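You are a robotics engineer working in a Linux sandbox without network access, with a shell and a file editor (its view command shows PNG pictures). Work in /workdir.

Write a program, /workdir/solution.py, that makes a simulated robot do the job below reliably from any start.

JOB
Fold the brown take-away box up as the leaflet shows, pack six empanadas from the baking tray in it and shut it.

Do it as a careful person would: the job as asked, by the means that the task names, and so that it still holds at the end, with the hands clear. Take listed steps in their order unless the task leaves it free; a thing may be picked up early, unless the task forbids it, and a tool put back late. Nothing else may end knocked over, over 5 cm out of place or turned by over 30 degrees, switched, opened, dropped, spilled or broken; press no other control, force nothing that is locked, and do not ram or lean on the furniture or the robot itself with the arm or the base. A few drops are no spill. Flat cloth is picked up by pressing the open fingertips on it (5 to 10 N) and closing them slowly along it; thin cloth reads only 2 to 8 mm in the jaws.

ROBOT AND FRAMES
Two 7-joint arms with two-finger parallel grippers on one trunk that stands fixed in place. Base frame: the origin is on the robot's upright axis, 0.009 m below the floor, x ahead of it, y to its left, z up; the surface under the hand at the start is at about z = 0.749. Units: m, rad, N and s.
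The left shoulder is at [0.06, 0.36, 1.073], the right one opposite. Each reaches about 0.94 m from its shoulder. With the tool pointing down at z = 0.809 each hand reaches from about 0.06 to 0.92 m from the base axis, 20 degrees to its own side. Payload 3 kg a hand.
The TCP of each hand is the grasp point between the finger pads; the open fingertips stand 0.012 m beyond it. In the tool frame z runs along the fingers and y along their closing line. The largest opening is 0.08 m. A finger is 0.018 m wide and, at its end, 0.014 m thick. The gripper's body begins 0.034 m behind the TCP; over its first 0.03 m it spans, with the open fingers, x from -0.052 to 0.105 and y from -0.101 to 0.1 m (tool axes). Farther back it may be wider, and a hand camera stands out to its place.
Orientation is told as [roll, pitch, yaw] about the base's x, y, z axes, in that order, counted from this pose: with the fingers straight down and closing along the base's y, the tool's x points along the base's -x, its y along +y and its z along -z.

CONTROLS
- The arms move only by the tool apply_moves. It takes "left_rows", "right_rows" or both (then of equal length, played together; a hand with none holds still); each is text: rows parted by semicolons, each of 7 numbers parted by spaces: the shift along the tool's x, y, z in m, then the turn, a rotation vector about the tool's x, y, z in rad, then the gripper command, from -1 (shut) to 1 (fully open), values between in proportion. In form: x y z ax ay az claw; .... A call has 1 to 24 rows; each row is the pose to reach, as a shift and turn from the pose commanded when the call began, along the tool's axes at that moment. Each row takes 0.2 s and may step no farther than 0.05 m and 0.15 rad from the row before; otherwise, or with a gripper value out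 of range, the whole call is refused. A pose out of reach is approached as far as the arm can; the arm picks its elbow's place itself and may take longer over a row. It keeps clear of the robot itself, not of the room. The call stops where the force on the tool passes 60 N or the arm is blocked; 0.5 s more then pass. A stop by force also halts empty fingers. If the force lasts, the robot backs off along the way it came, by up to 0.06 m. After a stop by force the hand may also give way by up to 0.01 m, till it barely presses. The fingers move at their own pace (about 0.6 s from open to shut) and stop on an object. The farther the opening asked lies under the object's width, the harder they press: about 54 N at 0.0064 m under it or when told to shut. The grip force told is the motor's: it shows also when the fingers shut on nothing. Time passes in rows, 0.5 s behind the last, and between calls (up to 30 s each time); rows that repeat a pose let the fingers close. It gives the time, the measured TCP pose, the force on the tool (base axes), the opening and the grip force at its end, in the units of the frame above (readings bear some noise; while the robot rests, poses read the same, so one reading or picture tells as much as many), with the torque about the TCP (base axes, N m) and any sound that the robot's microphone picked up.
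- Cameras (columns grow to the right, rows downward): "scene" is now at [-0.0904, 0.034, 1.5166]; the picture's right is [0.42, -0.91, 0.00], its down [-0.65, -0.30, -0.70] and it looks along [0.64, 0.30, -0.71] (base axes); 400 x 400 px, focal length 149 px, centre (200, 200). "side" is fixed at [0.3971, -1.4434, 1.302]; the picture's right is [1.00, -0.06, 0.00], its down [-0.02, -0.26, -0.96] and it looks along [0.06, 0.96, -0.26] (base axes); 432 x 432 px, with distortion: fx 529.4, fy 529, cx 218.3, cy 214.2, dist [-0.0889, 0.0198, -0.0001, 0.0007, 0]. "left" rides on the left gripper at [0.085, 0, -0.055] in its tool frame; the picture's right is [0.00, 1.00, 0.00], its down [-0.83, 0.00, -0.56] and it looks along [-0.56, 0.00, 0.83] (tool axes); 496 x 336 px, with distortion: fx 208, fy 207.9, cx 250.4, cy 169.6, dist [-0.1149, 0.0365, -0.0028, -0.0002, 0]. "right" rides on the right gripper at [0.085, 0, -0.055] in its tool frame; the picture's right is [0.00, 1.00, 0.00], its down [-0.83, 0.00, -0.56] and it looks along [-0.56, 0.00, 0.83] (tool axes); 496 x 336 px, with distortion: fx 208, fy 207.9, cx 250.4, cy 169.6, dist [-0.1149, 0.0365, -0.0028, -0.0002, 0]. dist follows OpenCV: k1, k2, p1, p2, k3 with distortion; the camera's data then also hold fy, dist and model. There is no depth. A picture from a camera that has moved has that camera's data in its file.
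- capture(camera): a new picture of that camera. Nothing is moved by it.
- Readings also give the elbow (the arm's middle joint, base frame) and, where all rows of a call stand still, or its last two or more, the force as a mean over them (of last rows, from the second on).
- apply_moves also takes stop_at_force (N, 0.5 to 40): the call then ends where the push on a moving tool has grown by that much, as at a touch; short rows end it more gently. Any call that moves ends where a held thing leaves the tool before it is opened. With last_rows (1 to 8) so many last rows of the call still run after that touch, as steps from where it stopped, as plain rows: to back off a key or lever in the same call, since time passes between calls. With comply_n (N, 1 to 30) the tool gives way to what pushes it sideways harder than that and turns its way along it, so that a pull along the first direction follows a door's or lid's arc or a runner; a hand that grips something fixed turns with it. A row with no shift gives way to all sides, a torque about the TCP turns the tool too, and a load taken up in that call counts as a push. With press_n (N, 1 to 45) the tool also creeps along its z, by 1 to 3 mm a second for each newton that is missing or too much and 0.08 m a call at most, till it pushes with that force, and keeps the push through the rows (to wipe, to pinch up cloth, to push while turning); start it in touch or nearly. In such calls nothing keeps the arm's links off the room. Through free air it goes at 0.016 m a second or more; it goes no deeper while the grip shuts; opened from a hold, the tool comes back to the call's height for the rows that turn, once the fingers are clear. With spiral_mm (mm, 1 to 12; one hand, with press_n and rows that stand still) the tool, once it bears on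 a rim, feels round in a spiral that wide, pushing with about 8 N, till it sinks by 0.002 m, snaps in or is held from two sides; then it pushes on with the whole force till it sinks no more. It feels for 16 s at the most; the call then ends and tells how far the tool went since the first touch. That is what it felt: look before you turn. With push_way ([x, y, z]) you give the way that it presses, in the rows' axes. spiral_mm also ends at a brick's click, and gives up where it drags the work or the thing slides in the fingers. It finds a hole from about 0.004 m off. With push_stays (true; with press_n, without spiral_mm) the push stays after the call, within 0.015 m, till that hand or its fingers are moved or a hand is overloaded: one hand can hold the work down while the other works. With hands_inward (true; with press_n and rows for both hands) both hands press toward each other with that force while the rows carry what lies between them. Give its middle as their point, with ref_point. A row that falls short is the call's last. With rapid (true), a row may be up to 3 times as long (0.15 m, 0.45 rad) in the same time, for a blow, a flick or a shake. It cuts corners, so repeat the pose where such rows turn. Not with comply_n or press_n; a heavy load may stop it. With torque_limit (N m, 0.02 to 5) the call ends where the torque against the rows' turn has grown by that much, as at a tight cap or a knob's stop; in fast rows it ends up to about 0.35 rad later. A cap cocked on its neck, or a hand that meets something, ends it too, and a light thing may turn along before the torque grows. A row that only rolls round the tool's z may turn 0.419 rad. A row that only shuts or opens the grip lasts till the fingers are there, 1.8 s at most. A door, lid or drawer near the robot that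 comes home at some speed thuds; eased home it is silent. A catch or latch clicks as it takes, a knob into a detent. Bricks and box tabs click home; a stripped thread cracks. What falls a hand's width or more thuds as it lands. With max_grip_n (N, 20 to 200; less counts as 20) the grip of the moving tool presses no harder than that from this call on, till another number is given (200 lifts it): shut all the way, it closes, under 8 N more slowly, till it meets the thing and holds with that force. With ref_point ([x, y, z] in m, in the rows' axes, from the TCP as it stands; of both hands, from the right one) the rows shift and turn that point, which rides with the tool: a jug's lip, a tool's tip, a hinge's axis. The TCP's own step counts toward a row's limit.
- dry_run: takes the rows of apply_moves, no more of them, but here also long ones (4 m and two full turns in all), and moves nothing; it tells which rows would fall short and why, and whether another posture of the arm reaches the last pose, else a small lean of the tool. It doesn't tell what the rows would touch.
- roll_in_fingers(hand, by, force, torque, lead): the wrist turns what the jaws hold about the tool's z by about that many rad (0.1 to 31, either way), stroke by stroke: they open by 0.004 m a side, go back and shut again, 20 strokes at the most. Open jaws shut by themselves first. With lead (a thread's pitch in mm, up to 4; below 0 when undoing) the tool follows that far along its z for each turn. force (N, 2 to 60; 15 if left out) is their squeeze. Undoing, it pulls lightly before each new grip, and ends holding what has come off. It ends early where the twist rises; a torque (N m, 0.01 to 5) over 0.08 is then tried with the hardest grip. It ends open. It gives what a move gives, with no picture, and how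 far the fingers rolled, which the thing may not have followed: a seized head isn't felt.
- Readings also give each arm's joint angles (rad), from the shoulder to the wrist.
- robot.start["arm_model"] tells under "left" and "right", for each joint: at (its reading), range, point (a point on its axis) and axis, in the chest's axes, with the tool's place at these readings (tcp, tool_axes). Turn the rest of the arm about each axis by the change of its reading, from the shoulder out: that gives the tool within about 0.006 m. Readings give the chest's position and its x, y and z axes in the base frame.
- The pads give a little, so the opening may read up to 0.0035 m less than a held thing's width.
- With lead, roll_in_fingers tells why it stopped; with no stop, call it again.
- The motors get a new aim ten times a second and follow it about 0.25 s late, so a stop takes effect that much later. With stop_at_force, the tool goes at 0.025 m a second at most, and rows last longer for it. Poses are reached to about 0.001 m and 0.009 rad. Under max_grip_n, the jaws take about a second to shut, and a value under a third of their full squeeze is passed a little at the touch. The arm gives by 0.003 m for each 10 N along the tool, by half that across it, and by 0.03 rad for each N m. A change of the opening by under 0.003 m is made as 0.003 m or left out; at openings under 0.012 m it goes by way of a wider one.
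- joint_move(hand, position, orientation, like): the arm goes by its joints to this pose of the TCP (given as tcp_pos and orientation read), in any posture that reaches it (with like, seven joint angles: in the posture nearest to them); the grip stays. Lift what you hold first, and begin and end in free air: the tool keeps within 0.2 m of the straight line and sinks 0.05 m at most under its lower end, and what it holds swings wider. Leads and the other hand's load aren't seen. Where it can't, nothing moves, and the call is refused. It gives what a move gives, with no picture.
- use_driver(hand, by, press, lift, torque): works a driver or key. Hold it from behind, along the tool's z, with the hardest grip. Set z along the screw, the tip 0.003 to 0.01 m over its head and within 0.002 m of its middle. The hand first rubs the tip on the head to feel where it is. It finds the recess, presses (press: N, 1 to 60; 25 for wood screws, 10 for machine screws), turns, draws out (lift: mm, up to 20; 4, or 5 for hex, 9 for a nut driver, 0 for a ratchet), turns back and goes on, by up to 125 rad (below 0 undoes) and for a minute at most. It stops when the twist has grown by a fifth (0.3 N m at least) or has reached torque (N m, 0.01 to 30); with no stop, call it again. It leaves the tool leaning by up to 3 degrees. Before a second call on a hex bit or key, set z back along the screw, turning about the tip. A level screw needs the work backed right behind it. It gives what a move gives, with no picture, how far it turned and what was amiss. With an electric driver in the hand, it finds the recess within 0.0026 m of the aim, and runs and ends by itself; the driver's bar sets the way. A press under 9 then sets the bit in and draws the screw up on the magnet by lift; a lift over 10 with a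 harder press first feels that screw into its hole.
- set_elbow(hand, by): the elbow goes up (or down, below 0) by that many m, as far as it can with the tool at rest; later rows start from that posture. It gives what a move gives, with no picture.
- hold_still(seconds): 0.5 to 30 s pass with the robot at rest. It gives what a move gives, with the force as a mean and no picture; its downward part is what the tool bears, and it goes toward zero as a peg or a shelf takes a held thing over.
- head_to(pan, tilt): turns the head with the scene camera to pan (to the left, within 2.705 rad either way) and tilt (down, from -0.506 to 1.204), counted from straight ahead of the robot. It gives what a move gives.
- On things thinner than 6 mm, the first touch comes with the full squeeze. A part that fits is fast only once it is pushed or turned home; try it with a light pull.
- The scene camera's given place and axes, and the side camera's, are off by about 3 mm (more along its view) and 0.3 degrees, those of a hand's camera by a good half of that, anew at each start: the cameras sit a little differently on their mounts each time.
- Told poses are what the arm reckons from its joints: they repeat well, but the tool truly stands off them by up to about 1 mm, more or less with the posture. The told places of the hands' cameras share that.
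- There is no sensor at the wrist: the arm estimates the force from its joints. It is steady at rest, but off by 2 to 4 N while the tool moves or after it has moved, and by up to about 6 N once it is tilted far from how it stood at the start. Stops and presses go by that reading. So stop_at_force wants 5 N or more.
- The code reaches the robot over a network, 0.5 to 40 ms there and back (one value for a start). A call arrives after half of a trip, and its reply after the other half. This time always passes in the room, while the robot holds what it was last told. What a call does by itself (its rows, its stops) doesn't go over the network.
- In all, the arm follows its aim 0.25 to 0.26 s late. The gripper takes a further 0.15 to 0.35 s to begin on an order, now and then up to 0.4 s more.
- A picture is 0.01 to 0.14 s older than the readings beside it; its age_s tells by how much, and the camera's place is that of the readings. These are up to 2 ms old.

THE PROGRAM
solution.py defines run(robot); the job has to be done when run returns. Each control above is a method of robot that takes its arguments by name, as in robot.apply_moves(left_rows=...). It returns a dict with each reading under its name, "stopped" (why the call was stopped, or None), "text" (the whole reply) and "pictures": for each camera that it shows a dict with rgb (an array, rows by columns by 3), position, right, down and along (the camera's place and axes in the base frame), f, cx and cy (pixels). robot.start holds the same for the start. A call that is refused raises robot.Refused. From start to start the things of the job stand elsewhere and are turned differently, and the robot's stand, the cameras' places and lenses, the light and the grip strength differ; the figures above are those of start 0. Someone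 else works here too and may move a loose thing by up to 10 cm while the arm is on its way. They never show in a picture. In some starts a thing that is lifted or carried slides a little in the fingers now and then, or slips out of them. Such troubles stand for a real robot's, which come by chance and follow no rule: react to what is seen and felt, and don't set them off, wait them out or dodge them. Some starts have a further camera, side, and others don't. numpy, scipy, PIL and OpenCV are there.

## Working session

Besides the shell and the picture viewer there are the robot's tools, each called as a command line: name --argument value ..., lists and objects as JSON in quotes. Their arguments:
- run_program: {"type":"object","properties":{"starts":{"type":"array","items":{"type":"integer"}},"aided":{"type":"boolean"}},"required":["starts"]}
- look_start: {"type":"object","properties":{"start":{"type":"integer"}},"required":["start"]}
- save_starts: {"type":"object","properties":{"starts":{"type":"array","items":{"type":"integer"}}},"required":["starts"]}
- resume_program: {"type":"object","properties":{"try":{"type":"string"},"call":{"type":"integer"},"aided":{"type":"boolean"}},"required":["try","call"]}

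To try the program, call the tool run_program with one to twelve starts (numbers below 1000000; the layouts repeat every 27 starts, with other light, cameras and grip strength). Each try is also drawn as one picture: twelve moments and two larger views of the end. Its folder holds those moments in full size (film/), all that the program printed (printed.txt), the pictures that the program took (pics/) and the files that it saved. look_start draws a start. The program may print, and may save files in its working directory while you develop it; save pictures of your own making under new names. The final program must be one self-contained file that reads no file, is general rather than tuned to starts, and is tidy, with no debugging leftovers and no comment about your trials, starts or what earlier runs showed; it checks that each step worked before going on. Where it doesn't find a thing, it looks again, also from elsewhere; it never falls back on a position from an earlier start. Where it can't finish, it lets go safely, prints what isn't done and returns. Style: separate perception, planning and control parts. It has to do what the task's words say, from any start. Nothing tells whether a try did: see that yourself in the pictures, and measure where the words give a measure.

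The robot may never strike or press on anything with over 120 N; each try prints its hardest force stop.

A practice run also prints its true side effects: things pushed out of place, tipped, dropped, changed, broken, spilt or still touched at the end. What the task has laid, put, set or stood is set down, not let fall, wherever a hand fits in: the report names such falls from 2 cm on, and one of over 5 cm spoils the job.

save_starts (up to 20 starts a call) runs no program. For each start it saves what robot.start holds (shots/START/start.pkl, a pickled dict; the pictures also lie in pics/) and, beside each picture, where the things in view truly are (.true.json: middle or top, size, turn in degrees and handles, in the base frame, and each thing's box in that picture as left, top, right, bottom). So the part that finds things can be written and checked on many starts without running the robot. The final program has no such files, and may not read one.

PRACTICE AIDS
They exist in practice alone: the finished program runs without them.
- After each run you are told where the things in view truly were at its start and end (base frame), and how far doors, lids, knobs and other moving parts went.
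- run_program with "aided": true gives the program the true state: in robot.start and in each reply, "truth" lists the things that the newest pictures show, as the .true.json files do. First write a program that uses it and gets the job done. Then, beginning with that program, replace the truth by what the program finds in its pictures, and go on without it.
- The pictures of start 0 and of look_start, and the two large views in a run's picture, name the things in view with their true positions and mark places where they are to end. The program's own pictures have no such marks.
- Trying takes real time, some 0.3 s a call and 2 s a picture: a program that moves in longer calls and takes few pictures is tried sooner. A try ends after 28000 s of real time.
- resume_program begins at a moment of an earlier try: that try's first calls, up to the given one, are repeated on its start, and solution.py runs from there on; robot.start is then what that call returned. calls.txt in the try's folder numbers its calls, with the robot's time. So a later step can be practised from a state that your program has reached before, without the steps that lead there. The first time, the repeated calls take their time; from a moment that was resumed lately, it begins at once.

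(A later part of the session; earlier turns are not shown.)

View /workdir/runs/087_start680167/film.png

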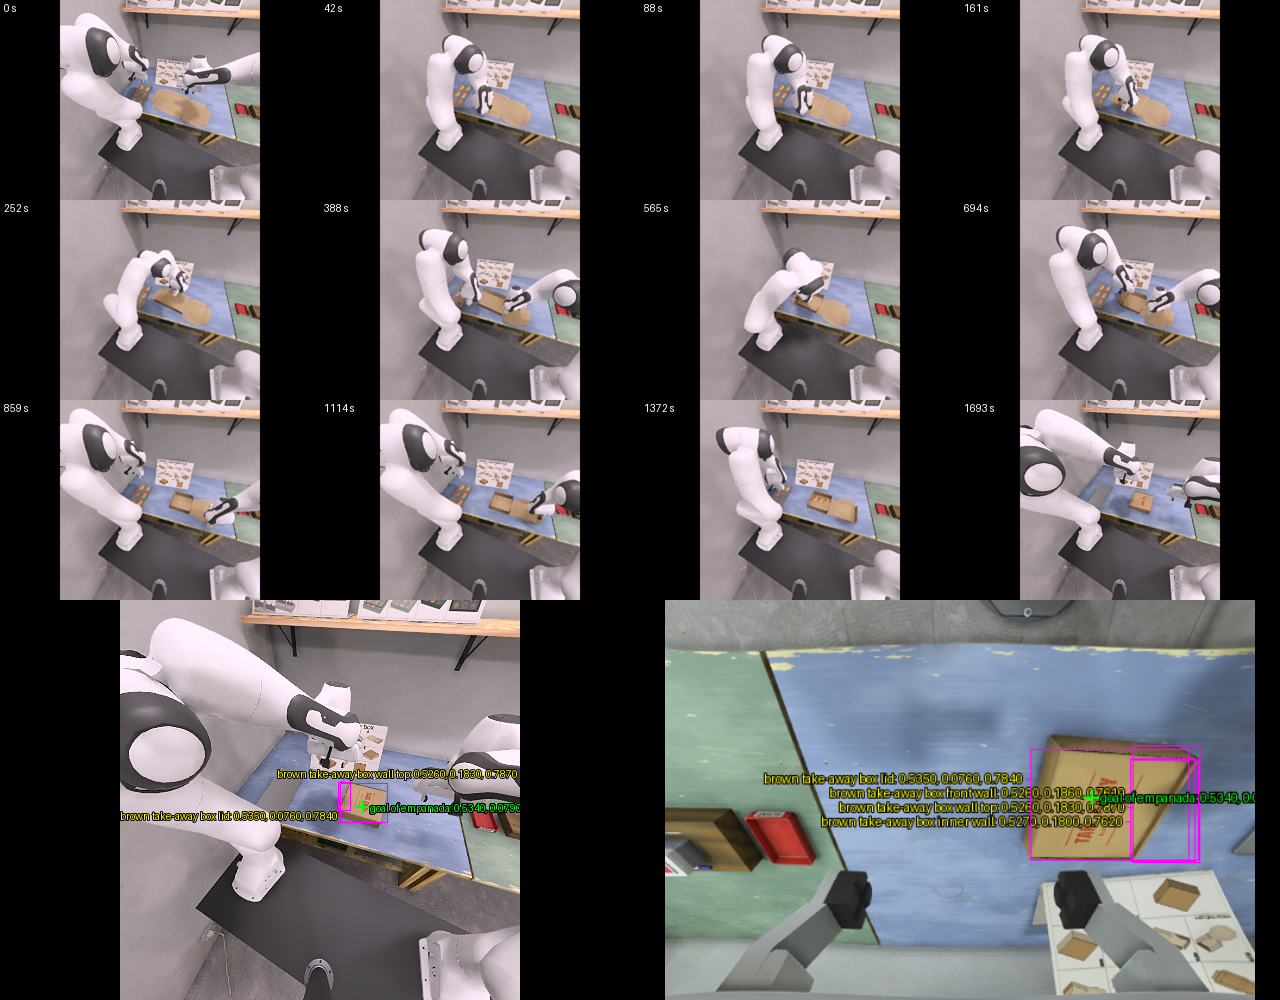

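run_program --starts '[66365,125493,549414,548989,396258,114780]'

```text
start 66365: the program ran to its end; ended at 1904 s after 1286 calls; force stops 0; side effects: none; picture: runs/088_start66365/film.png
truly, at the start (base frame, m): brown take-away box middle [0.566, 0.131, 0.748], turned 173.0 degrees; empanada middle [0.351, 0.559, 0.761], turned 26.0 degrees; brown take-away box inside top [0.566, 0.13, 0.749], turned 173.0 degrees; empanada middle [0.485, 0.543, 0.761], turned 23.0 degrees; empanada middle [0.448, 0.612, 0.761], turned 30.0 degrees; empanada middle [0.546, 0.664, 0.761], turned 25.0 degrees; empanada middle [0.387, 0.491, 0.761], turned 31.0 degrees; empanada middle [0.582, 0.595, 0.761], turned 32.0 degrees; brown take-away box back wall middle [0.55, 0.0, 0.748], turned to -0.0 degrees (shut 90.0, open 0.0); baking tray middle [0.466, 0.578, 0.751], turned 118.0 degrees; brown take-away box right side middle [0.435, 0.148, 0.748], turned to 0.0 degrees (shut 90.0, open 0.0); brown take-away box left side middle [0.698, 0.115, 0.748], turned to 0.0 degrees (shut 90.0, open 0.0); brown take-away box front wall middle [0.583, 0.262, 0.748], turned to -0.0 degrees (shut 90.0, open 0.0); brown take-away box right back ear middle [0.419, 0.017, 0.748], turned to 0.0 degrees (shut 90.0, open 0.0); brown take-away box left back ear middle [0.681, -0.016, 0.748], turned to 0.0 degrees (shut 90.0, open 0.0); brown take-away box wall top middle [0.586, 0.291, 0.748], turned to -0.0 degrees (shut 90.0, open 0.0)
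truly, at the end (base frame, m): brown take-away box middle [0.529, 0.071, 0.748], turned -175.0 degrees; empanada middle [0.583, 0.004, 0.76], turned 4.0 degrees; brown take-away box inside top [0.529, 0.069, 0.749], turned -175.0 degrees; empanada middle [0.572, 0.129, 0.76], turned 9.0 degrees; empanada middle [0.575, 0.069, 0.76], turned 7.0 degrees; empanada middle [0.486, -0.006, 0.76], turned 9.0 degrees; empanada middle [0.475, 0.124, 0.76], turned 9.0 degrees; empanada middle [0.481, 0.06, 0.76], turned 7.0 degrees; brown take-away box wall top middle [0.52, 0.173, 0.8], turned to 87.0 degrees (shut 90.0, open 0.0); brown take-away box right front ear middle [0.443, 0.166, 0.774], turned to 89.6 degrees (shut 90.0, open 0.0); brown take-away box front wall middle [0.519, 0.176, 0.774], turned to 89.5 degrees (shut 90.0, open 0.0); brown take-away box inner wall middle [0.52, 0.17, 0.775], turned to 92.2 degrees (shut 90.0, open 0.0); brown take-away box lid flap middle [0.52, 0.167, 0.773], turned to 89.5 degrees (shut 90.0, open 0.0); brown take-away box lid middle [0.529, 0.067, 0.798], turned to 90.9 degrees (shut 90.0, open 0.0); brown take-away box right back ear middle [0.46, -0.039, 0.774], turned to 90.0 degrees (shut 90.0, open 0.0); brown take-away box left front ear middle [0.597, 0.18, 0.774], turned to 89.6 degrees (shut 90.0, open 0.0)
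truly, parts that move: brown take-away box back wall turns from 90 (shut) to 0 (open) degrees: -0 at the start, -1.5 to 90.5 on the way, 90.4 at the end; brown take-away box right side turns from 90 (shut) to 0 (open) degrees: 0 at the start, 0 to 138.8 on the way, 90 at the end; brown take-away box left side turns from 90 (shut) to 0 (open) degrees: 0 at the start, 0 to 140.3 on the way, 89.3 at the end; brown take-away box front wall turns from 90 (shut) to 0 (open) degrees: -0 at the start, -0.1 to 92 on the way, 89.5 at the end; brown take-away box right back ear turns from 90 (shut) to 0 (open) degrees: 0 at the start, -6 to 153.6 on the way, 90 at the end; brown take-away box left back ear turns from 90 (shut) to 0 (open) degrees: 0 at the start, -9 to 154.9 on the way, 90 at the end; brown take-away box wall top turns from 90 (shut) to 0 (open) degrees: -0 at the start, -2.4 to 87.7 on the way, 87 at the end; brown take-away box right lid wing turns from 90 (shut) to 0 (open) degrees: 0 at the start, 0 to 106.6 on the way, 88.1 at the end
The box is folded, packed with six empanadas and shut.

start 125493: the program ran to its end; ended at 1432 s after 990 calls; force stops 1, the hardest at 60 N; side effects: none; picture: runs/088_start125493/film.png
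truly, at the start (base frame, m): brown take-away box middle [0.603, 0.078, 0.745], turned -167.0 degrees; empanada middle [0.783, 0.476, 0.76], turned 9.0 degrees; brown take-away box inside top [0.603, 0.076, 0.746], turned -167.0 degrees; empanada middle [0.678, 0.453, 0.76], turned 14.0 degrees; empanada middle [0.8, 0.401, 0.76], turned 16.0 degrees; empanada middle [0.694, 0.378, 0.76], turned 7.0 degrees; empanada middle [0.572, 0.43, 0.76], turned 10.0 degrees; empanada middle [0.589, 0.355, 0.76], turned 15.0 degrees; brown take-away box right back ear middle [0.503, -0.08, 0.745], turned to 0.0 degrees (shut 90.0, open 0.0); brown take-away box right side middle [0.473, 0.048, 0.745], turned to 0.0 degrees (shut 90.0, open 0.0); brown take-away box back wall middle [0.632, -0.051, 0.745], turned to -0.0 degrees (shut 90.0, open 0.0); brown take-away box right lid wing middle [0.541, -0.206, 0.745], turned to 0.0 degrees (shut 90.0, open 0.0); brown take-away box lid middle [0.661, -0.175, 0.745], turned to 0.0 degrees (shut 90.0, open 0.0); brown take-away box right front ear middle [0.444, 0.177, 0.745], turned to -0.0 degrees (shut 90.0, open 0.0); brown take-away box front wall middle [0.573, 0.206, 0.745], turned to -0.0 degrees (shut 90.0, open 0.0); brown take-away box left back ear middle [0.761, -0.021, 0.745], turned to 0.0 degrees (shut 90.0, open 0.0)
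truly, at the end (base frame, m): brown take-away box middle [0.621, -0.038, 0.745], turned 179.0 degrees; empanada middle [0.667, -0.108, 0.758], turned 0.0 degrees; brown take-away box inside top [0.621, -0.039, 0.746], turned 179.0 degrees; empanada middle [0.668, 0.017, 0.758], turned 4.0 degrees; empanada middle [0.666, -0.044, 0.758], turned 1.0 degrees; empanada middle [0.575, -0.108, 0.758], turned 1.0 degrees; empanada middle [0.574, 0.02, 0.758], turned 5.0 degrees; empanada middle [0.575, -0.045, 0.758], turned 1.0 degrees; brown take-away box right back ear middle [0.543, -0.14, 0.771], turned to 90.0 degrees (shut 90.0, open 0.0); brown take-away box right front ear middle [0.546, 0.066, 0.771], turned to 89.6 degrees (shut 90.0, open 0.0); brown take-away box wall top middle [0.623, 0.065, 0.798], turned to 82.7 degrees (shut 90.0, open 0.0); brown take-away box back wall middle [0.62, -0.143, 0.771], turned to 90.5 degrees (shut 90.0, open 0.0); brown take-away box right lid wing middle [0.518, -0.037, 0.773], turned to 88.0 degrees (shut 90.0, open 0.0); brown take-away box right side middle [0.515, -0.037, 0.771], turned to 89.8 degrees (shut 90.0, open 0.0); brown take-away box front wall middle [0.623, 0.068, 0.771], turned to 89.5 degrees (shut 90.0, open 0.0); brown take-away box inner wall middle [0.623, 0.062, 0.772], turned to 96.5 degrees (shut 90.0, open 0.0)
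truly, parts that move: brown take-away box right back ear turns from 90 (shut) to 0 (open) degrees: 0 at the start, -0.4 to 153.4 on the way, 90 at the end; brown take-away box right side turns from 90 (shut) to 0 (open) degrees: 0 at the start, 0 to 135.6 on the way, 89.8 at the end; brown take-away box back wall turns from 90 (shut) to 0 (open) degrees: -0 at the start, -1.5 to 90.5 on the way, 90.5 at the end; brown take-away box right lid wing turns from 90 (shut) to 0 (open) degrees: 0 at the start, 0 to 104.2 on the way, 88 at the end; brown take-away box lid turns from 90 (shut) to 0 (open) degrees: 0 at the start, 0 to 91.1 on the way, 91.1 at the end; brown take-away box right front ear turns from 90 (shut) to 0 (open) degrees: -0 at the start, -0.5 to 153 on the way, 89.6 at the end; brown take-away box front wall turns from 90 (shut) to 0 (open) degrees: -0 at the start, -0.1 to 93 on the way, 89.5 at the end; brown take-away box left back ear turns from 90 (shut) to 0 (open) degrees: 0 at the start, -0.6 to 152.9 on the way, 90.3 at the end
The box is folded, packed with six empanadas and shut.

start 549414: the program ran to its end; ended at 1445 s after 1034 calls; force stops 0; side effects: none; picture: runs/088_start549414/film.png
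truly, at the start (base frame, m): brown take-away box middle [0.539, 0.033, 0.747], turned 162.0 degrees; empanada middle [0.586, 0.365, 0.761], turned -133.0 degrees; brown take-away box inside top [0.538, 0.031, 0.749], turned 162.0 degrees; empanada middle [0.662, 0.58, 0.761], turned -127.0 degrees; empanada middle [0.525, 0.417, 0.761], turned -126.0 degrees; empanada middle [0.655, 0.447, 0.761], turned -128.0 degrees; empanada middle [0.723, 0.529, 0.761], turned -132.0 degrees; empanada middle [0.593, 0.499, 0.761], turned -135.0 degrees; brown take-away box right side middle [0.413, 0.074, 0.747], turned to 0.0 degrees (shut 90.0, open 0.0); brown take-away box right front ear middle [0.454, 0.199, 0.747], turned to -0.0 degrees (shut 90.0, open 0.0); brown take-away box front wall middle [0.58, 0.158, 0.747], turned to -0.0 degrees (shut 90.0, open 0.0); brown take-away box wall top middle [0.589, 0.186, 0.747], turned to -0.0 degrees (shut 90.0, open 0.0); brown take-away box inner wall middle [0.598, 0.213, 0.747], turned to -0.0 degrees (shut 90.0, open 0.0); brown take-away box right back ear middle [0.372, -0.051, 0.747], turned to 0.0 degrees (shut 90.0, open 0.0); brown take-away box back wall middle [0.498, -0.093, 0.747], turned to -0.0 degrees (shut 90.0, open 0.0); baking tray middle [0.624, 0.473, 0.75], turned -40.0 degrees
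truly, at the end (base frame, m): brown take-away box middle [0.596, 0.023, 0.747], turned 168.0 degrees; empanada middle [0.632, -0.059, 0.76], turned 172.0 degrees; brown take-away box inside top [0.595, 0.021, 0.749], turned 168.0 degrees; empanada middle [0.658, 0.071, 0.76], turned 169.0 degrees; empanada middle [0.642, 0.007, 0.76], turned 169.0 degrees; empanada middle [0.531, -0.039, 0.76], turned 163.0 degrees; empanada middle [0.561, 0.091, 0.76], turned 170.0 degrees; empanada middle [0.546, 0.027, 0.76], turned 169.0 degrees; brown take-away box right front ear middle [0.541, 0.139, 0.774], turned to 89.6 degrees (shut 90.0, open 0.0); brown take-away box right lid wing middle [0.495, 0.043, 0.775], turned to 88.1 degrees (shut 90.0, open 0.0); brown take-away box right side middle [0.492, 0.044, 0.774], turned to 90.0 degrees (shut 90.0, open 0.0); brown take-away box wall top middle [0.617, 0.123, 0.8], turned to 83.1 degrees (shut 90.0, open 0.0); brown take-away box right back ear middle [0.499, -0.062, 0.773], turned to 90.0 degrees (shut 90.0, open 0.0); brown take-away box back wall middle [0.574, -0.081, 0.774], turned to 90.5 degrees (shut 90.0, open 0.0); brown take-away box inner wall middle [0.616, 0.12, 0.775], turned to 96.1 degrees (shut 90.0, open 0.0); brown take-away box front wall middle [0.617, 0.126, 0.774], turned to 89.5 degrees (shut 90.0, open 0.0)
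truly, parts that move: brown take-away box right side turns from 90 (shut) to 0 (open) degrees: 0 at the start, 0 to 138.4 on the way, 90 at the end; brown take-away box right front ear turns from 90 (shut) to 0 (open) degrees: -0 at the start, -5.1 to 152.3 on the way, 89.6 at the end; brown take-away box front wall turns from 90 (shut) to 0 (open) degrees: -0 at the start, -0.1 to 92.1 on the way, 89.5 at the end; brown take-away box wall top turns from 90 (shut) to 0 (open) degrees: -0 at the start, -2.4 to 84.5 on the way, 83.1 at the end; brown take-away box inner wall turns from 90 (shut) to 0 (open) degrees: -0 at the start, -0 to 127.7 on the way, 96.1 at the end; brown take-away box right back ear turns from 90 (shut) to 0 (open) degrees: 0 at the start, -5.1 to 154 on the way, 90 at the end; brown take-away box back wall turns from 90 (shut) to 0 (open) degrees: -0 at the start, -0.9 to 90.5 on the way, 90.5 at the end; brown take-away box right lid wing turns from 90 (shut) to 0 (open) degrees: 0 at the start, 0 to 104.4 on the way, 88.1 at the end
The box is folded, packed with six empanadas and shut.

start 548989: the program ran to its end; ended at 2128 s after 1453 calls; force stops 0; side effects: none; picture: runs/088_start548989/film.png
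truly, at the start (base frame, m): brown take-away box middle [0.614, 0.123, 0.739], turned 176.0 degrees; empanada middle [0.458, 0.462, 0.754], turned -167.0 degrees; brown take-away box inside top [0.614, 0.122, 0.74], turned 176.0 degrees; empanada middle [0.53, 0.571, 0.754], turned -169.0 degrees; empanada middle [0.554, 0.49, 0.754], turned -162.0 degrees; empanada middle [0.65, 0.518, 0.754], turned -166.0 degrees; empanada middle [0.626, 0.599, 0.754], turned -161.0 degrees; empanada middle [0.434, 0.544, 0.754], turned -160.0 degrees; brown take-away box right side middle [0.482, 0.133, 0.739], turned to 0.0 degrees (shut 90.0, open 0.0); brown take-away box right back ear middle [0.473, 0.002, 0.739], turned to 0.0 degrees (shut 90.0, open 0.0); brown take-away box back wall middle [0.605, -0.009, 0.739], turned to -0.0 degrees (shut 90.0, open 0.0); brown take-away box right front ear middle [0.492, 0.264, 0.739], turned to -0.0 degrees (shut 90.0, open 0.0); baking tray middle [0.542, 0.53, 0.743], turned -74.0 degrees; brown take-away box front wall middle [0.624, 0.255, 0.739], turned to -0.0 degrees (shut 90.0, open 0.0); brown take-away box wall top middle [0.626, 0.284, 0.739], turned to -0.0 degrees (shut 90.0, open 0.0); brown take-away box left side middle [0.747, 0.113, 0.739], turned to 0.0 degrees (shut 90.0, open 0.0)
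truly, at the end (base frame, m): brown take-away box middle [0.535, 0.082, 0.739], turned 179.0 degrees; empanada middle [0.583, 0.009, 0.753], turned -179.0 degrees; brown take-away box inside top [0.535, 0.08, 0.74], turned 179.0 degrees; empanada middle [0.587, 0.142, 0.753], turned -177.0 degrees; empanada middle [0.58, 0.075, 0.753], turned 179.0 degrees; empanada middle [0.482, 0.011, 0.753], turned 177.0 degrees; empanada middle [0.489, 0.147, 0.753], turned -177.0 degrees; empanada middle [0.485, 0.077, 0.753], turned 180.0 degrees; brown take-away box wall top middle [0.537, 0.185, 0.792], turned to 82.3 degrees (shut 90.0, open 0.0); brown take-away box right front ear middle [0.46, 0.186, 0.765], turned to 89.6 degrees (shut 90.0, open 0.0); brown take-away box front wall middle [0.537, 0.188, 0.765], turned to 89.5 degrees (shut 90.0, open 0.0); brown take-away box inner wall middle [0.537, 0.181, 0.767], turned to 96.8 degrees (shut 90.0, open 0.0); brown take-away box lid flap middle [0.537, 0.179, 0.763], turned to 89.0 degrees (shut 90.0, open 0.0); brown take-away box lid middle [0.535, 0.078, 0.788], turned to 91.4 degrees (shut 90.0, open 0.0); brown take-away box right back ear middle [0.456, -0.02, 0.765], turned to 90.0 degrees (shut 90.0, open 0.0); brown take-away box right lid wing middle [0.432, 0.083, 0.767], turned to 88.1 degrees (shut 90.0, open 0.0)
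truly, parts that move: brown take-away box right side turns from 90 (shut) to 0 (open) degrees: 0 at the start, 0 to 138 on the way, 90 at the end; brown take-away box right back ear turns from 90 (shut) to 0 (open) degrees: 0 at the start, -4.3 to 154.5 on the way, 90 at the end; brown take-away box back wall turns from 90 (shut) to 0 (open) degrees: -0 at the start, -1.1 to 90.5 on the way, 90.4 at the end; brown take-away box right front ear turns from 90 (shut) to 0 (open) degrees: -0 at the start, -4.4 to 151.6 on the way, 89.6 at the end; brown take-away box front wall turns from 90 (shut) to 0 (open) degrees: -0 at the start, -0.1 to 92 on the way, 89.5 at the end; brown take-away box wall top turns from 90 (shut) to 0 (open) degrees: -0 at the start, -2.3 to 84.1 on the way, 82.3 at the end; brown take-away box left side turns from 90 (shut) to 0 (open) degrees: 0 at the start, 0 to 135.7 on the way, 89.4 at the end; brown take-away box right lid wing turns from 90 (shut) to 0 (open) degrees: 0 at the start, 0 to 105.7 on the way, 88.1 at the end
The box is folded, packed with six empanadas and shut.

start 396258: the program ran to its end; ended at 1450 s after 1018 calls; force stops 0; side effects: none; picture: runs/088_start396258/film.png
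truly, at the start (base frame, m): brown take-away box middle [0.631, -0.024, 0.733], turned -178.0 degrees; empanada middle [0.632, 0.304, 0.747], turned 165.0 degrees; brown take-away box inside top [0.631, -0.026, 0.734], turned -178.0 degrees; empanada middle [0.649, 0.382, 0.747], turned 172.0 degrees; empanada middle [0.866, 0.335, 0.747], turned 171.0 degrees; empanada middle [0.758, 0.358, 0.747], turned 163.0 degrees; empanada middle [0.741, 0.281, 0.747], turned 170.0 degrees; empanada middle [0.85, 0.258, 0.747], turned 166.0 degrees; brown take-away box right side middle [0.498, -0.03, 0.733], turned to 0.0 degrees (shut 90.0, open 0.0); brown take-away box right back ear middle [0.504, -0.161, 0.733], turned to 0.0 degrees (shut 90.0, open 0.0); brown take-away box right front ear middle [0.493, 0.102, 0.733], turned to -0.0 degrees (shut 90.0, open 0.0); brown take-away box back wall middle [0.636, -0.156, 0.733], turned to -0.0 degrees (shut 90.0, open 0.0); brown take-away box front wall middle [0.625, 0.108, 0.733], turned to -0.0 degrees (shut 90.0, open 0.0); brown take-away box wall top middle [0.624, 0.137, 0.733], turned to -0.0 degrees (shut 90.0, open 0.0); brown take-away box inner wall middle [0.623, 0.165, 0.733], turned to -0.0 degrees (shut 90.0, open 0.0); brown take-away box left side middle [0.763, -0.019, 0.733], turned to 0.0 degrees (shut 90.0, open 0.0)
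truly, at the end (base frame, m): brown take-away box middle [0.6, -0.036, 0.733], turned -178.0 degrees; empanada middle [0.652, -0.105, 0.746], turned -178.0 degrees; brown take-away box inside top [0.6, -0.038, 0.734], turned -178.0 degrees; empanada middle [0.647, 0.028, 0.746], turned -176.0 degrees; empanada middle [0.649, -0.04, 0.746], turned -178.0 degrees; empanada middle [0.552, -0.11, 0.746], turned -177.0 degrees; empanada middle [0.549, 0.022, 0.746], turned -177.0 degrees; empanada middle [0.551, -0.044, 0.746], turned -177.0 degrees; brown take-away box right front ear middle [0.519, 0.063, 0.759], turned to 89.6 degrees (shut 90.0, open 0.0); brown take-away box right back ear middle [0.526, -0.142, 0.759], turned to 90.0 degrees (shut 90.0, open 0.0); brown take-away box wall top middle [0.596, 0.067, 0.786], turned to 82.4 degrees (shut 90.0, open 0.0); brown take-away box back wall middle [0.604, -0.142, 0.759], turned to 90.4 degrees (shut 90.0, open 0.0); brown take-away box right lid wing middle [0.497, -0.041, 0.762], turned to 88.1 degrees (shut 90.0, open 0.0); brown take-away box right side middle [0.493, -0.041, 0.759], turned to 89.9 degrees (shut 90.0, open 0.0); brown take-away box front wall middle [0.596, 0.069, 0.759], turned to 89.5 degrees (shut 90.0, open 0.0); brown take-away box inner wall middle [0.596, 0.063, 0.76], turned to 96.8 degrees (shut 90.0, open 0.0)
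truly, parts that move: brown take-away box right side turns from 90 (shut) to 0 (open) degrees: 0 at the start, 0 to 137.2 on the way, 89.9 at the end; brown take-away box right back ear turns from 90 (shut) to 0 (open) degrees: 0 at the start, -3 to 154.5 on the way, 90 at the end; brown take-away box right front ear turns from 90 (shut) to 0 (open) degrees: -0 at the start, -3 to 152.2 on the way, 89.6 at the end; brown take-away box back wall turns from 90 (shut) to 0 (open) degrees: -0 at the start, -1.8 to 90.5 on the way, 90.4 at the end; brown take-away box front wall turns from 90 (shut) to 0 (open) degrees: -0 at the start, -0.1 to 92.6 on the way, 89.5 at the end; brown take-away box wall top turns from 90 (shut) to 0 (open) degrees: -0 at the start, -2.4 to 84 on the way, 82.4 at the end; brown take-away box inner wall turns from 90 (shut) to 0 (open) degrees: -0 at the start, -0 to 129.3 on the way, 96.8 at the end; brown take-away box left side turns from 90 (shut) to 0 (open) degrees: 0 at the start, 0 to 136.2 on the way, 89.3 at the end
The box is folded, packed with six empanadas and shut.

start 114780: the program ran to its end; ended at 1658 s after 1151 calls; force stops 1, the hardest at 61 N; side effects: none; picture: runs/088_start114780/film.png
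truly, at the start (base frame, m): brown take-away box middle [0.494, -0.052, 0.744], turned 164.0 degrees; empanada middle [0.623, 0.419, 0.758], turned -17.0 degrees; brown take-away box inside top [0.494, -0.053, 0.745], turned 164.0 degrees; empanada middle [0.726, 0.382, 0.758], turned -22.0 degrees; empanada middle [0.519, 0.455, 0.758], turned -21.0 degrees; empanada middle [0.7, 0.308, 0.758], turned -15.0 degrees; empanada middle [0.493, 0.381, 0.758], turned -16.0 degrees; empanada middle [0.596, 0.345, 0.758], turned -24.0 degrees; brown take-away box right side middle [0.366, -0.016, 0.744], turned to 0.0 degrees (shut 90.0, open 0.0); brown take-away box right back ear middle [0.331, -0.142, 0.744], turned to 0.0 degrees (shut 90.0, open 0.0); brown take-away box back wall middle [0.458, -0.179, 0.744], turned to -0.0 degrees (shut 90.0, open 0.0); brown take-away box right front ear middle [0.402, 0.111, 0.744], turned to -0.0 degrees (shut 90.0, open 0.0); brown take-away box front wall middle [0.53, 0.075, 0.744], turned to -0.0 degrees (shut 90.0, open 0.0); brown take-away box wall top middle [0.538, 0.103, 0.744], turned to -0.0 degrees (shut 90.0, open 0.0); brown take-away box left side middle [0.622, -0.088, 0.744], turned to 0.0 degrees (shut 90.0, open 0.0); brown take-away box inner wall middle [0.546, 0.131, 0.744], turned to 0.0 degrees (shut 90.0, open 0.0)
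truly, at the end (base frame, m): brown take-away box middle [0.431, -0.149, 0.744], turned -176.0 degrees; empanada middle [0.485, -0.215, 0.756], turned 3.0 degrees; brown take-away box inside top [0.431, -0.15, 0.745], turned -176.0 degrees; empanada middle [0.471, -0.085, 0.756], turned 16.0 degrees; empanada middle [0.479, -0.151, 0.756], turned 5.0 degrees; empanada middle [0.385, -0.228, 0.756], turned 3.0 degrees; empanada middle [0.377, -0.094, 0.756], turned 9.0 degrees; empanada middle [0.38, -0.157, 0.756], turned 6.0 degrees; brown take-away box wall top middle [0.423, -0.046, 0.797], turned to 82.9 degrees (shut 90.0, open 0.0); brown take-away box front wall middle [0.423, -0.043, 0.77], turned to 89.5 degrees (shut 90.0, open 0.0); brown take-away box inner wall middle [0.423, -0.05, 0.771], turned to 96.3 degrees (shut 90.0, open 0.0); brown take-away box lid flap middle [0.424, -0.052, 0.769], turned to 89.3 degrees (shut 90.0, open 0.0); brown take-away box back wall middle [0.439, -0.254, 0.77], turned to 90.5 degrees (shut 90.0, open 0.0); brown take-away box left back ear middle [0.516, -0.246, 0.77], turned to 90.0 degrees (shut 90.0, open 0.0); brown take-away box right back ear middle [0.361, -0.257, 0.77], turned to 90.0 degrees (shut 90.0, open 0.0); brown take-away box left front ear middle [0.5, -0.041, 0.77], turned to 89.6 degrees (shut 90.0, open 0.0)
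truly, parts that move: brown take-away box right side turns from 90 (shut) to 0 (open) degrees: 0 at the start, 0 to 142 on the way, 90.2 at the end; brown take-away box right back ear turns from 90 (shut) to 0 (open) degrees: 0 at the start, -12.4 to 153.5 on the way, 90 at the end; brown take-away box back wall turns from 90 (shut) to 0 (open) degrees: -0 at the start, -1 to 90.5 on the way, 90.5 at the end; brown take-away box right front ear turns from 90 (shut) to 0 (open) degrees: -0 at the start, -12.4 to 153.5 on the way, 89.6 at the end; brown take-away box front wall turns from 90 (shut) to 0 (open) degrees: -0 at the start, -0.1 to 90.9 on the way, 89.5 at the end; brown take-away box wall top turns from 90 (shut) to 0 (open) degrees: -0 at the start, -0.6 to 84.6 on the way, 82.9 at the end; brown take-away box left side turns from 90 (shut) to 0 (open) degrees: 0 at the start, 0 to 138 on the way, 89.5 at the end; brown take-away box inner wall turns from 90 (shut) to 0 (open) degrees: 0 at the start, 0 to 129.8 on the way, 96.3 at the end
The box is folded, packed with six empanadas and shut.
```

```bash
cd /workdir && ls runs/088_start125493/film | head -20; ls runs/088_start125493/pics | tail -12; for d in runs/087_* runs/088_*; do echo $d $(cmp $d/solution.py solution.py && echo same) $(wc -l < $d/printed.txt) "$(tail -1 $d/printed.txt)"; done; for d in runs/087_start680167 runs/088_start125493 runs/088_start114780; do echo $d; awk 'NF>4' $d/calls.txt | head; done
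```

```text
00_0s.png
01_43s.png
02_88s.png
03_146s.png
04_225s.png
05_355s.png
06_493s.png
07_647s.png
08_801s.png
09_987s.png
10_1218s.png
11_1432s.png
976_left.json
976_left.png
977_left.json
977_left.png
982_right.json
982_right.png
988_right.json
988_right.png
990_right.json
990_right.png
992_left.json
992_left.png
runs/087_start143895 same 1 The box is folded, packed with six empanadas and shut.
runs/087_start347251 same 1 The box is folded, packed with six empanadas and shut.
runs/087_start676791 same 1 The box is folded, packed with six empanadas and shut.
runs/087_start680167 same 1 The box is folded, packed with six empanadas and shut.
runs/087_start707953 same 1 The box is folded, packed with six empanadas and shut.
runs/087_start770150 same 1 The box is folded, packed with six empanadas and shut.
runs/088_start114780 same 1 The box is folded, packed with six empanadas and shut.
runs/088_start125493 same 1 The box is folded, packed with six empanadas and shut.
runs/088_start396258 same 1 The box is folded, packed with six empanadas and shut.
runs/088_start548989 same 1 The box is folded, packed with six empanadas and shut.
runs/088_start549414 same 1 The box is folded, packed with six empanadas and shut.
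runs/088_start66365 same 1 The box is folded, packed with six empanadas and shut.
runs/087_start680167
runs/088_start125493
runs/088_start114780
```

```bash
cd /workdir && python - <<'E'
import glob, os
from PIL import Image, ImageDraw
ds = sorted(glob.glob('runs/087_*')) + sorted(glob.glob('runs/088_*'))
W,H=496,336
M = Image.new('RGB',(W*3,H*4))
for i,d in enumerate(ds):
    ps = sorted(glob.glob(d+'/pics/*.png'), key=lambda p:(int(os.path.basename(p).split('_')[0]),p))
    ps = [p for p in ps if 'left' in p or 'right' in p]
    im = Image.open(ps[-1]).convert('RGB')
    ImageDraw.Draw(im).text((4,4), d[5:]+' '+os.path.basename(ps[-1]), fill=(255,255,0))
    M.paste(im,((i%3)*W,(i//3)*H))
M.save('/tmp/ends12.png')
E
```

```text
(no output)
```

View /tmp/ends12.png

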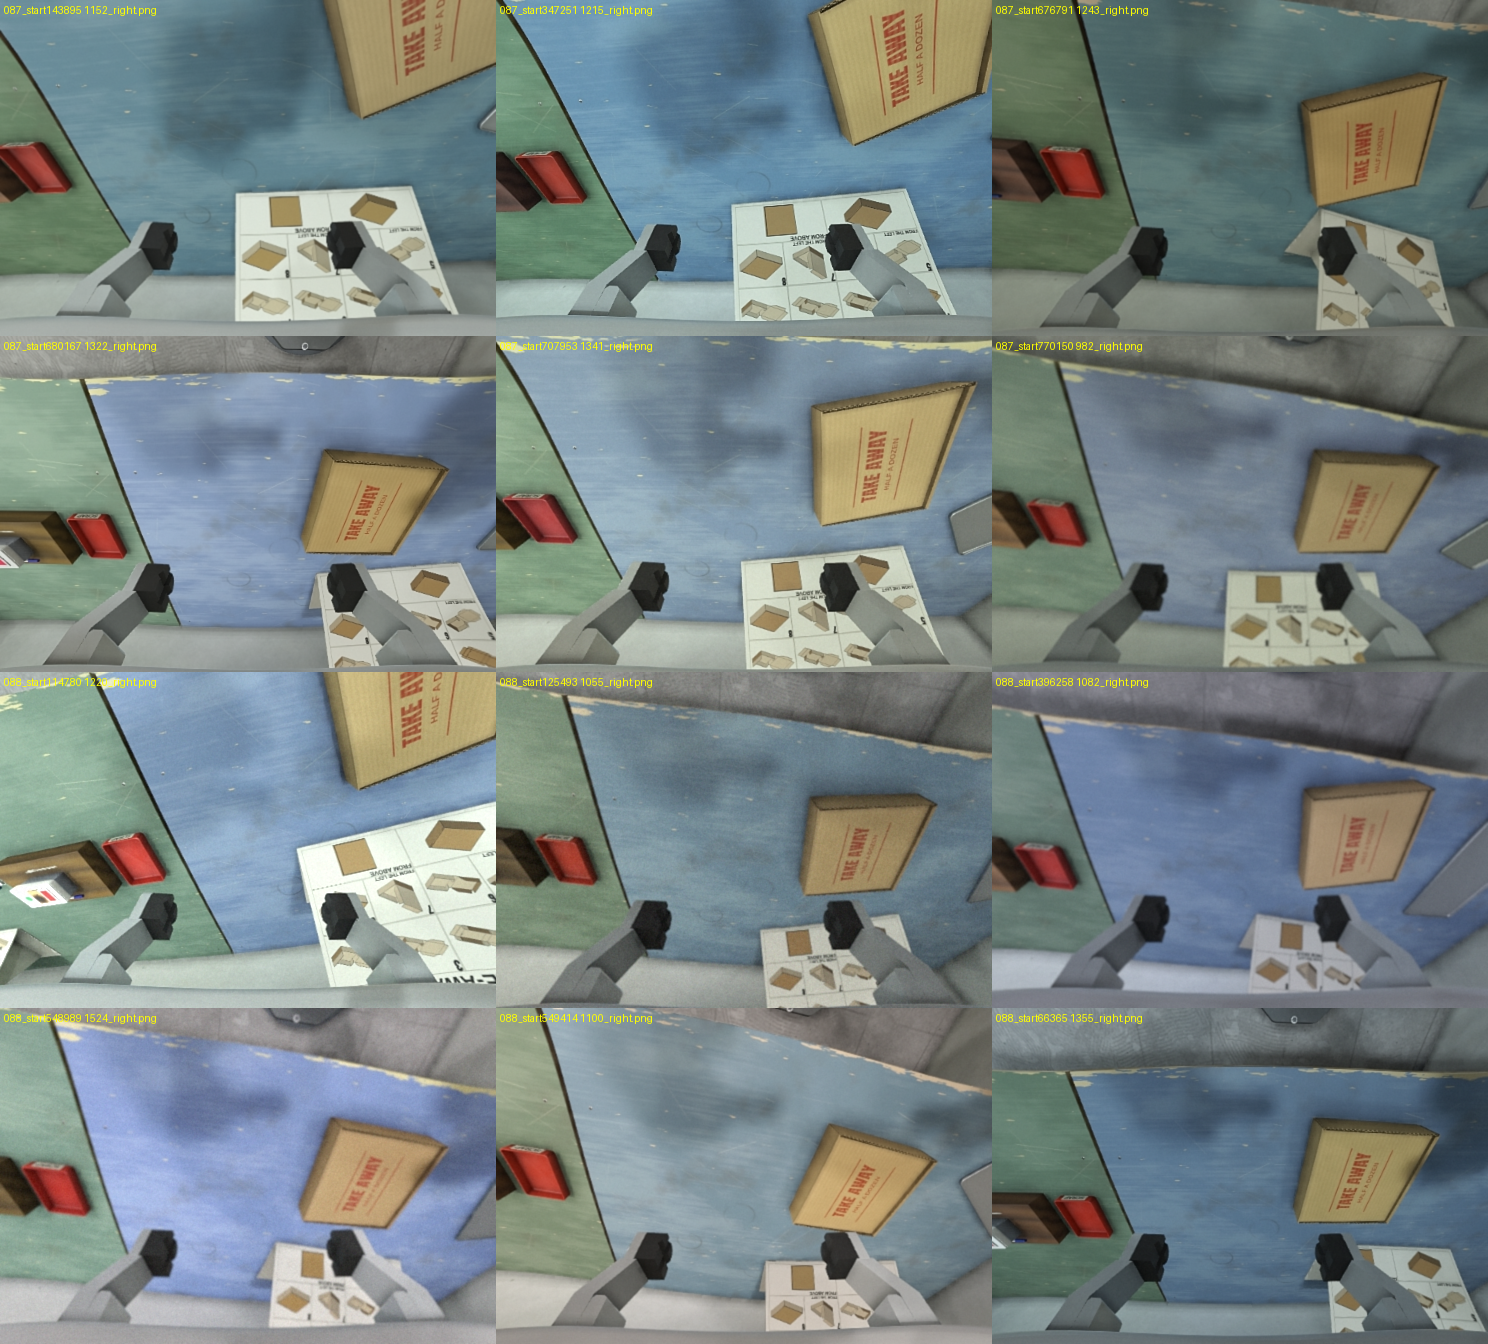

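```bash
cd /workdir && python - <<'E'
from PIL import Image
ds=['runs/087_start143895','runs/087_start347251','runs/088_start114780']
M=Image.new('RGB',(1280,1200))
for i,d in enumerate(ds):
    M.paste(Image.open(d+'/film.png').convert('RGB').crop((0,600,1280,1000)),(0,400*i))
M.save('/tmp/ends3.png')
E
python tools/lint.py; grep -n -i -E "open\(|pickle|truth|imwrite|\.save\(|run [0-9]|start [0-9]|layout|trial|debug" solution.py | head; grep -n "^import\|^from\|print(" solution.py
```

```text
1979 lines
undefined set()
6:import re
7:from collections import namedtuple
8:from contextlib import suppress
9:from itertools import product
11:import cv2
12:import numpy as np
13:from scipy import ndimage
14:from scipy.spatial.transform import Rotation
1006:                print('Looking again from elsewhere: %s' % trouble)
1946:            print('The %s hand could not be taken away: %s' % (hand, trouble))
1962:            print('Trying again to %s: %s' % (step.words, trouble))
1975:        print('The box is folded, packed with six empanadas and shut.')
1979:        print('Stopped: %s. Not done: %s.' % (trouble, '; '.join(step.words for step in steps)))
```

View /tmp/ends3.png

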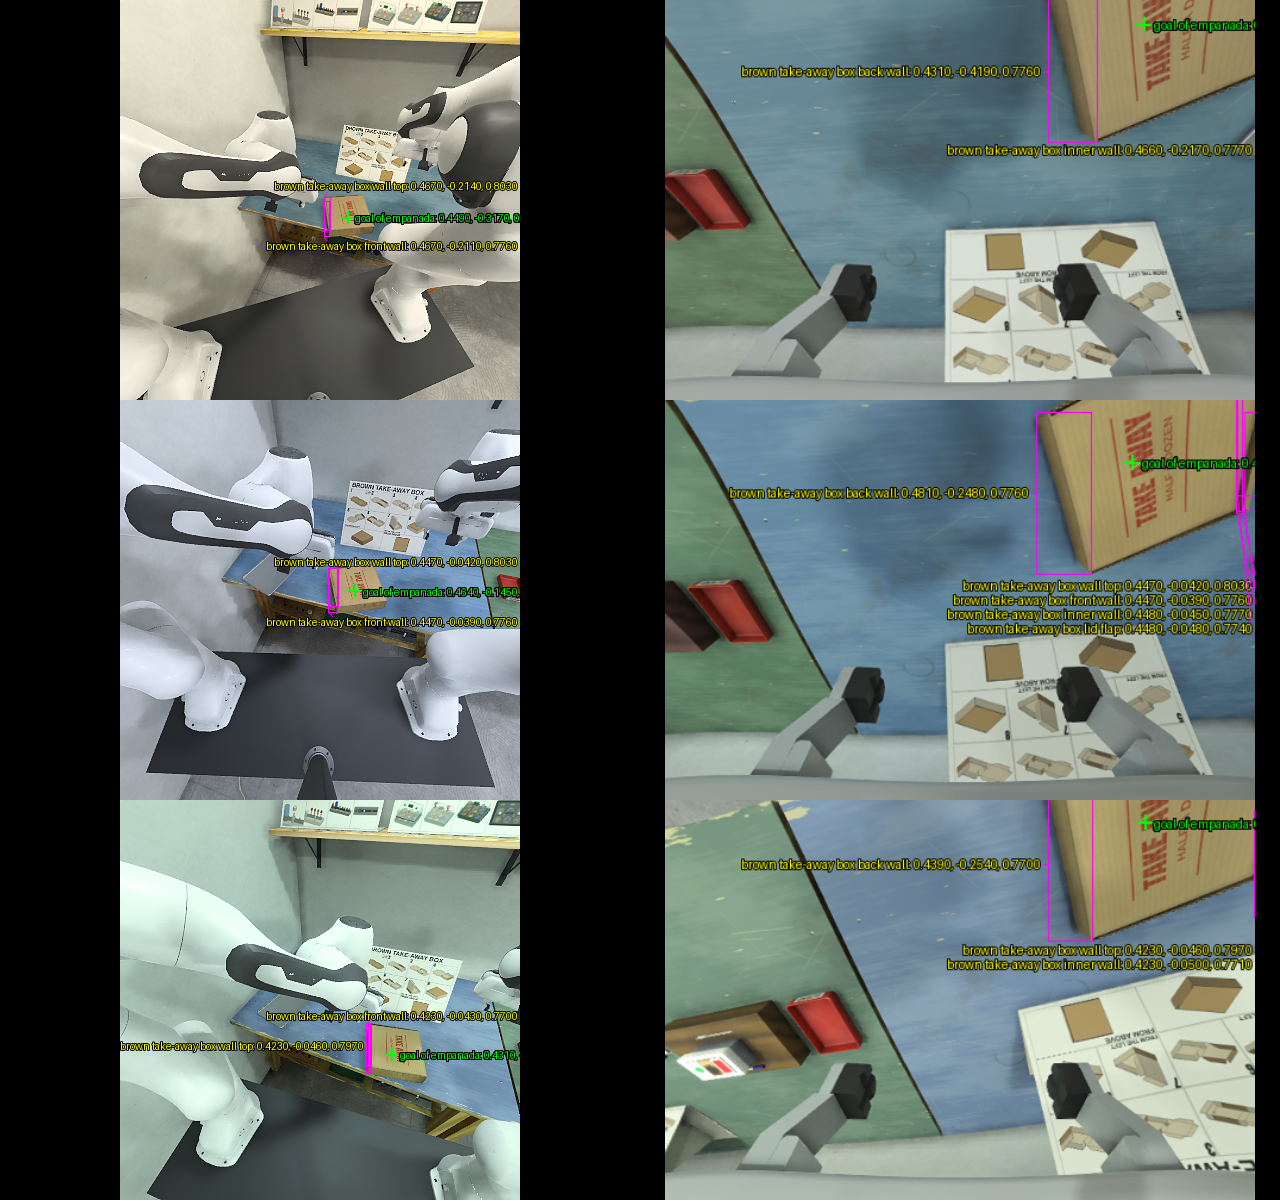

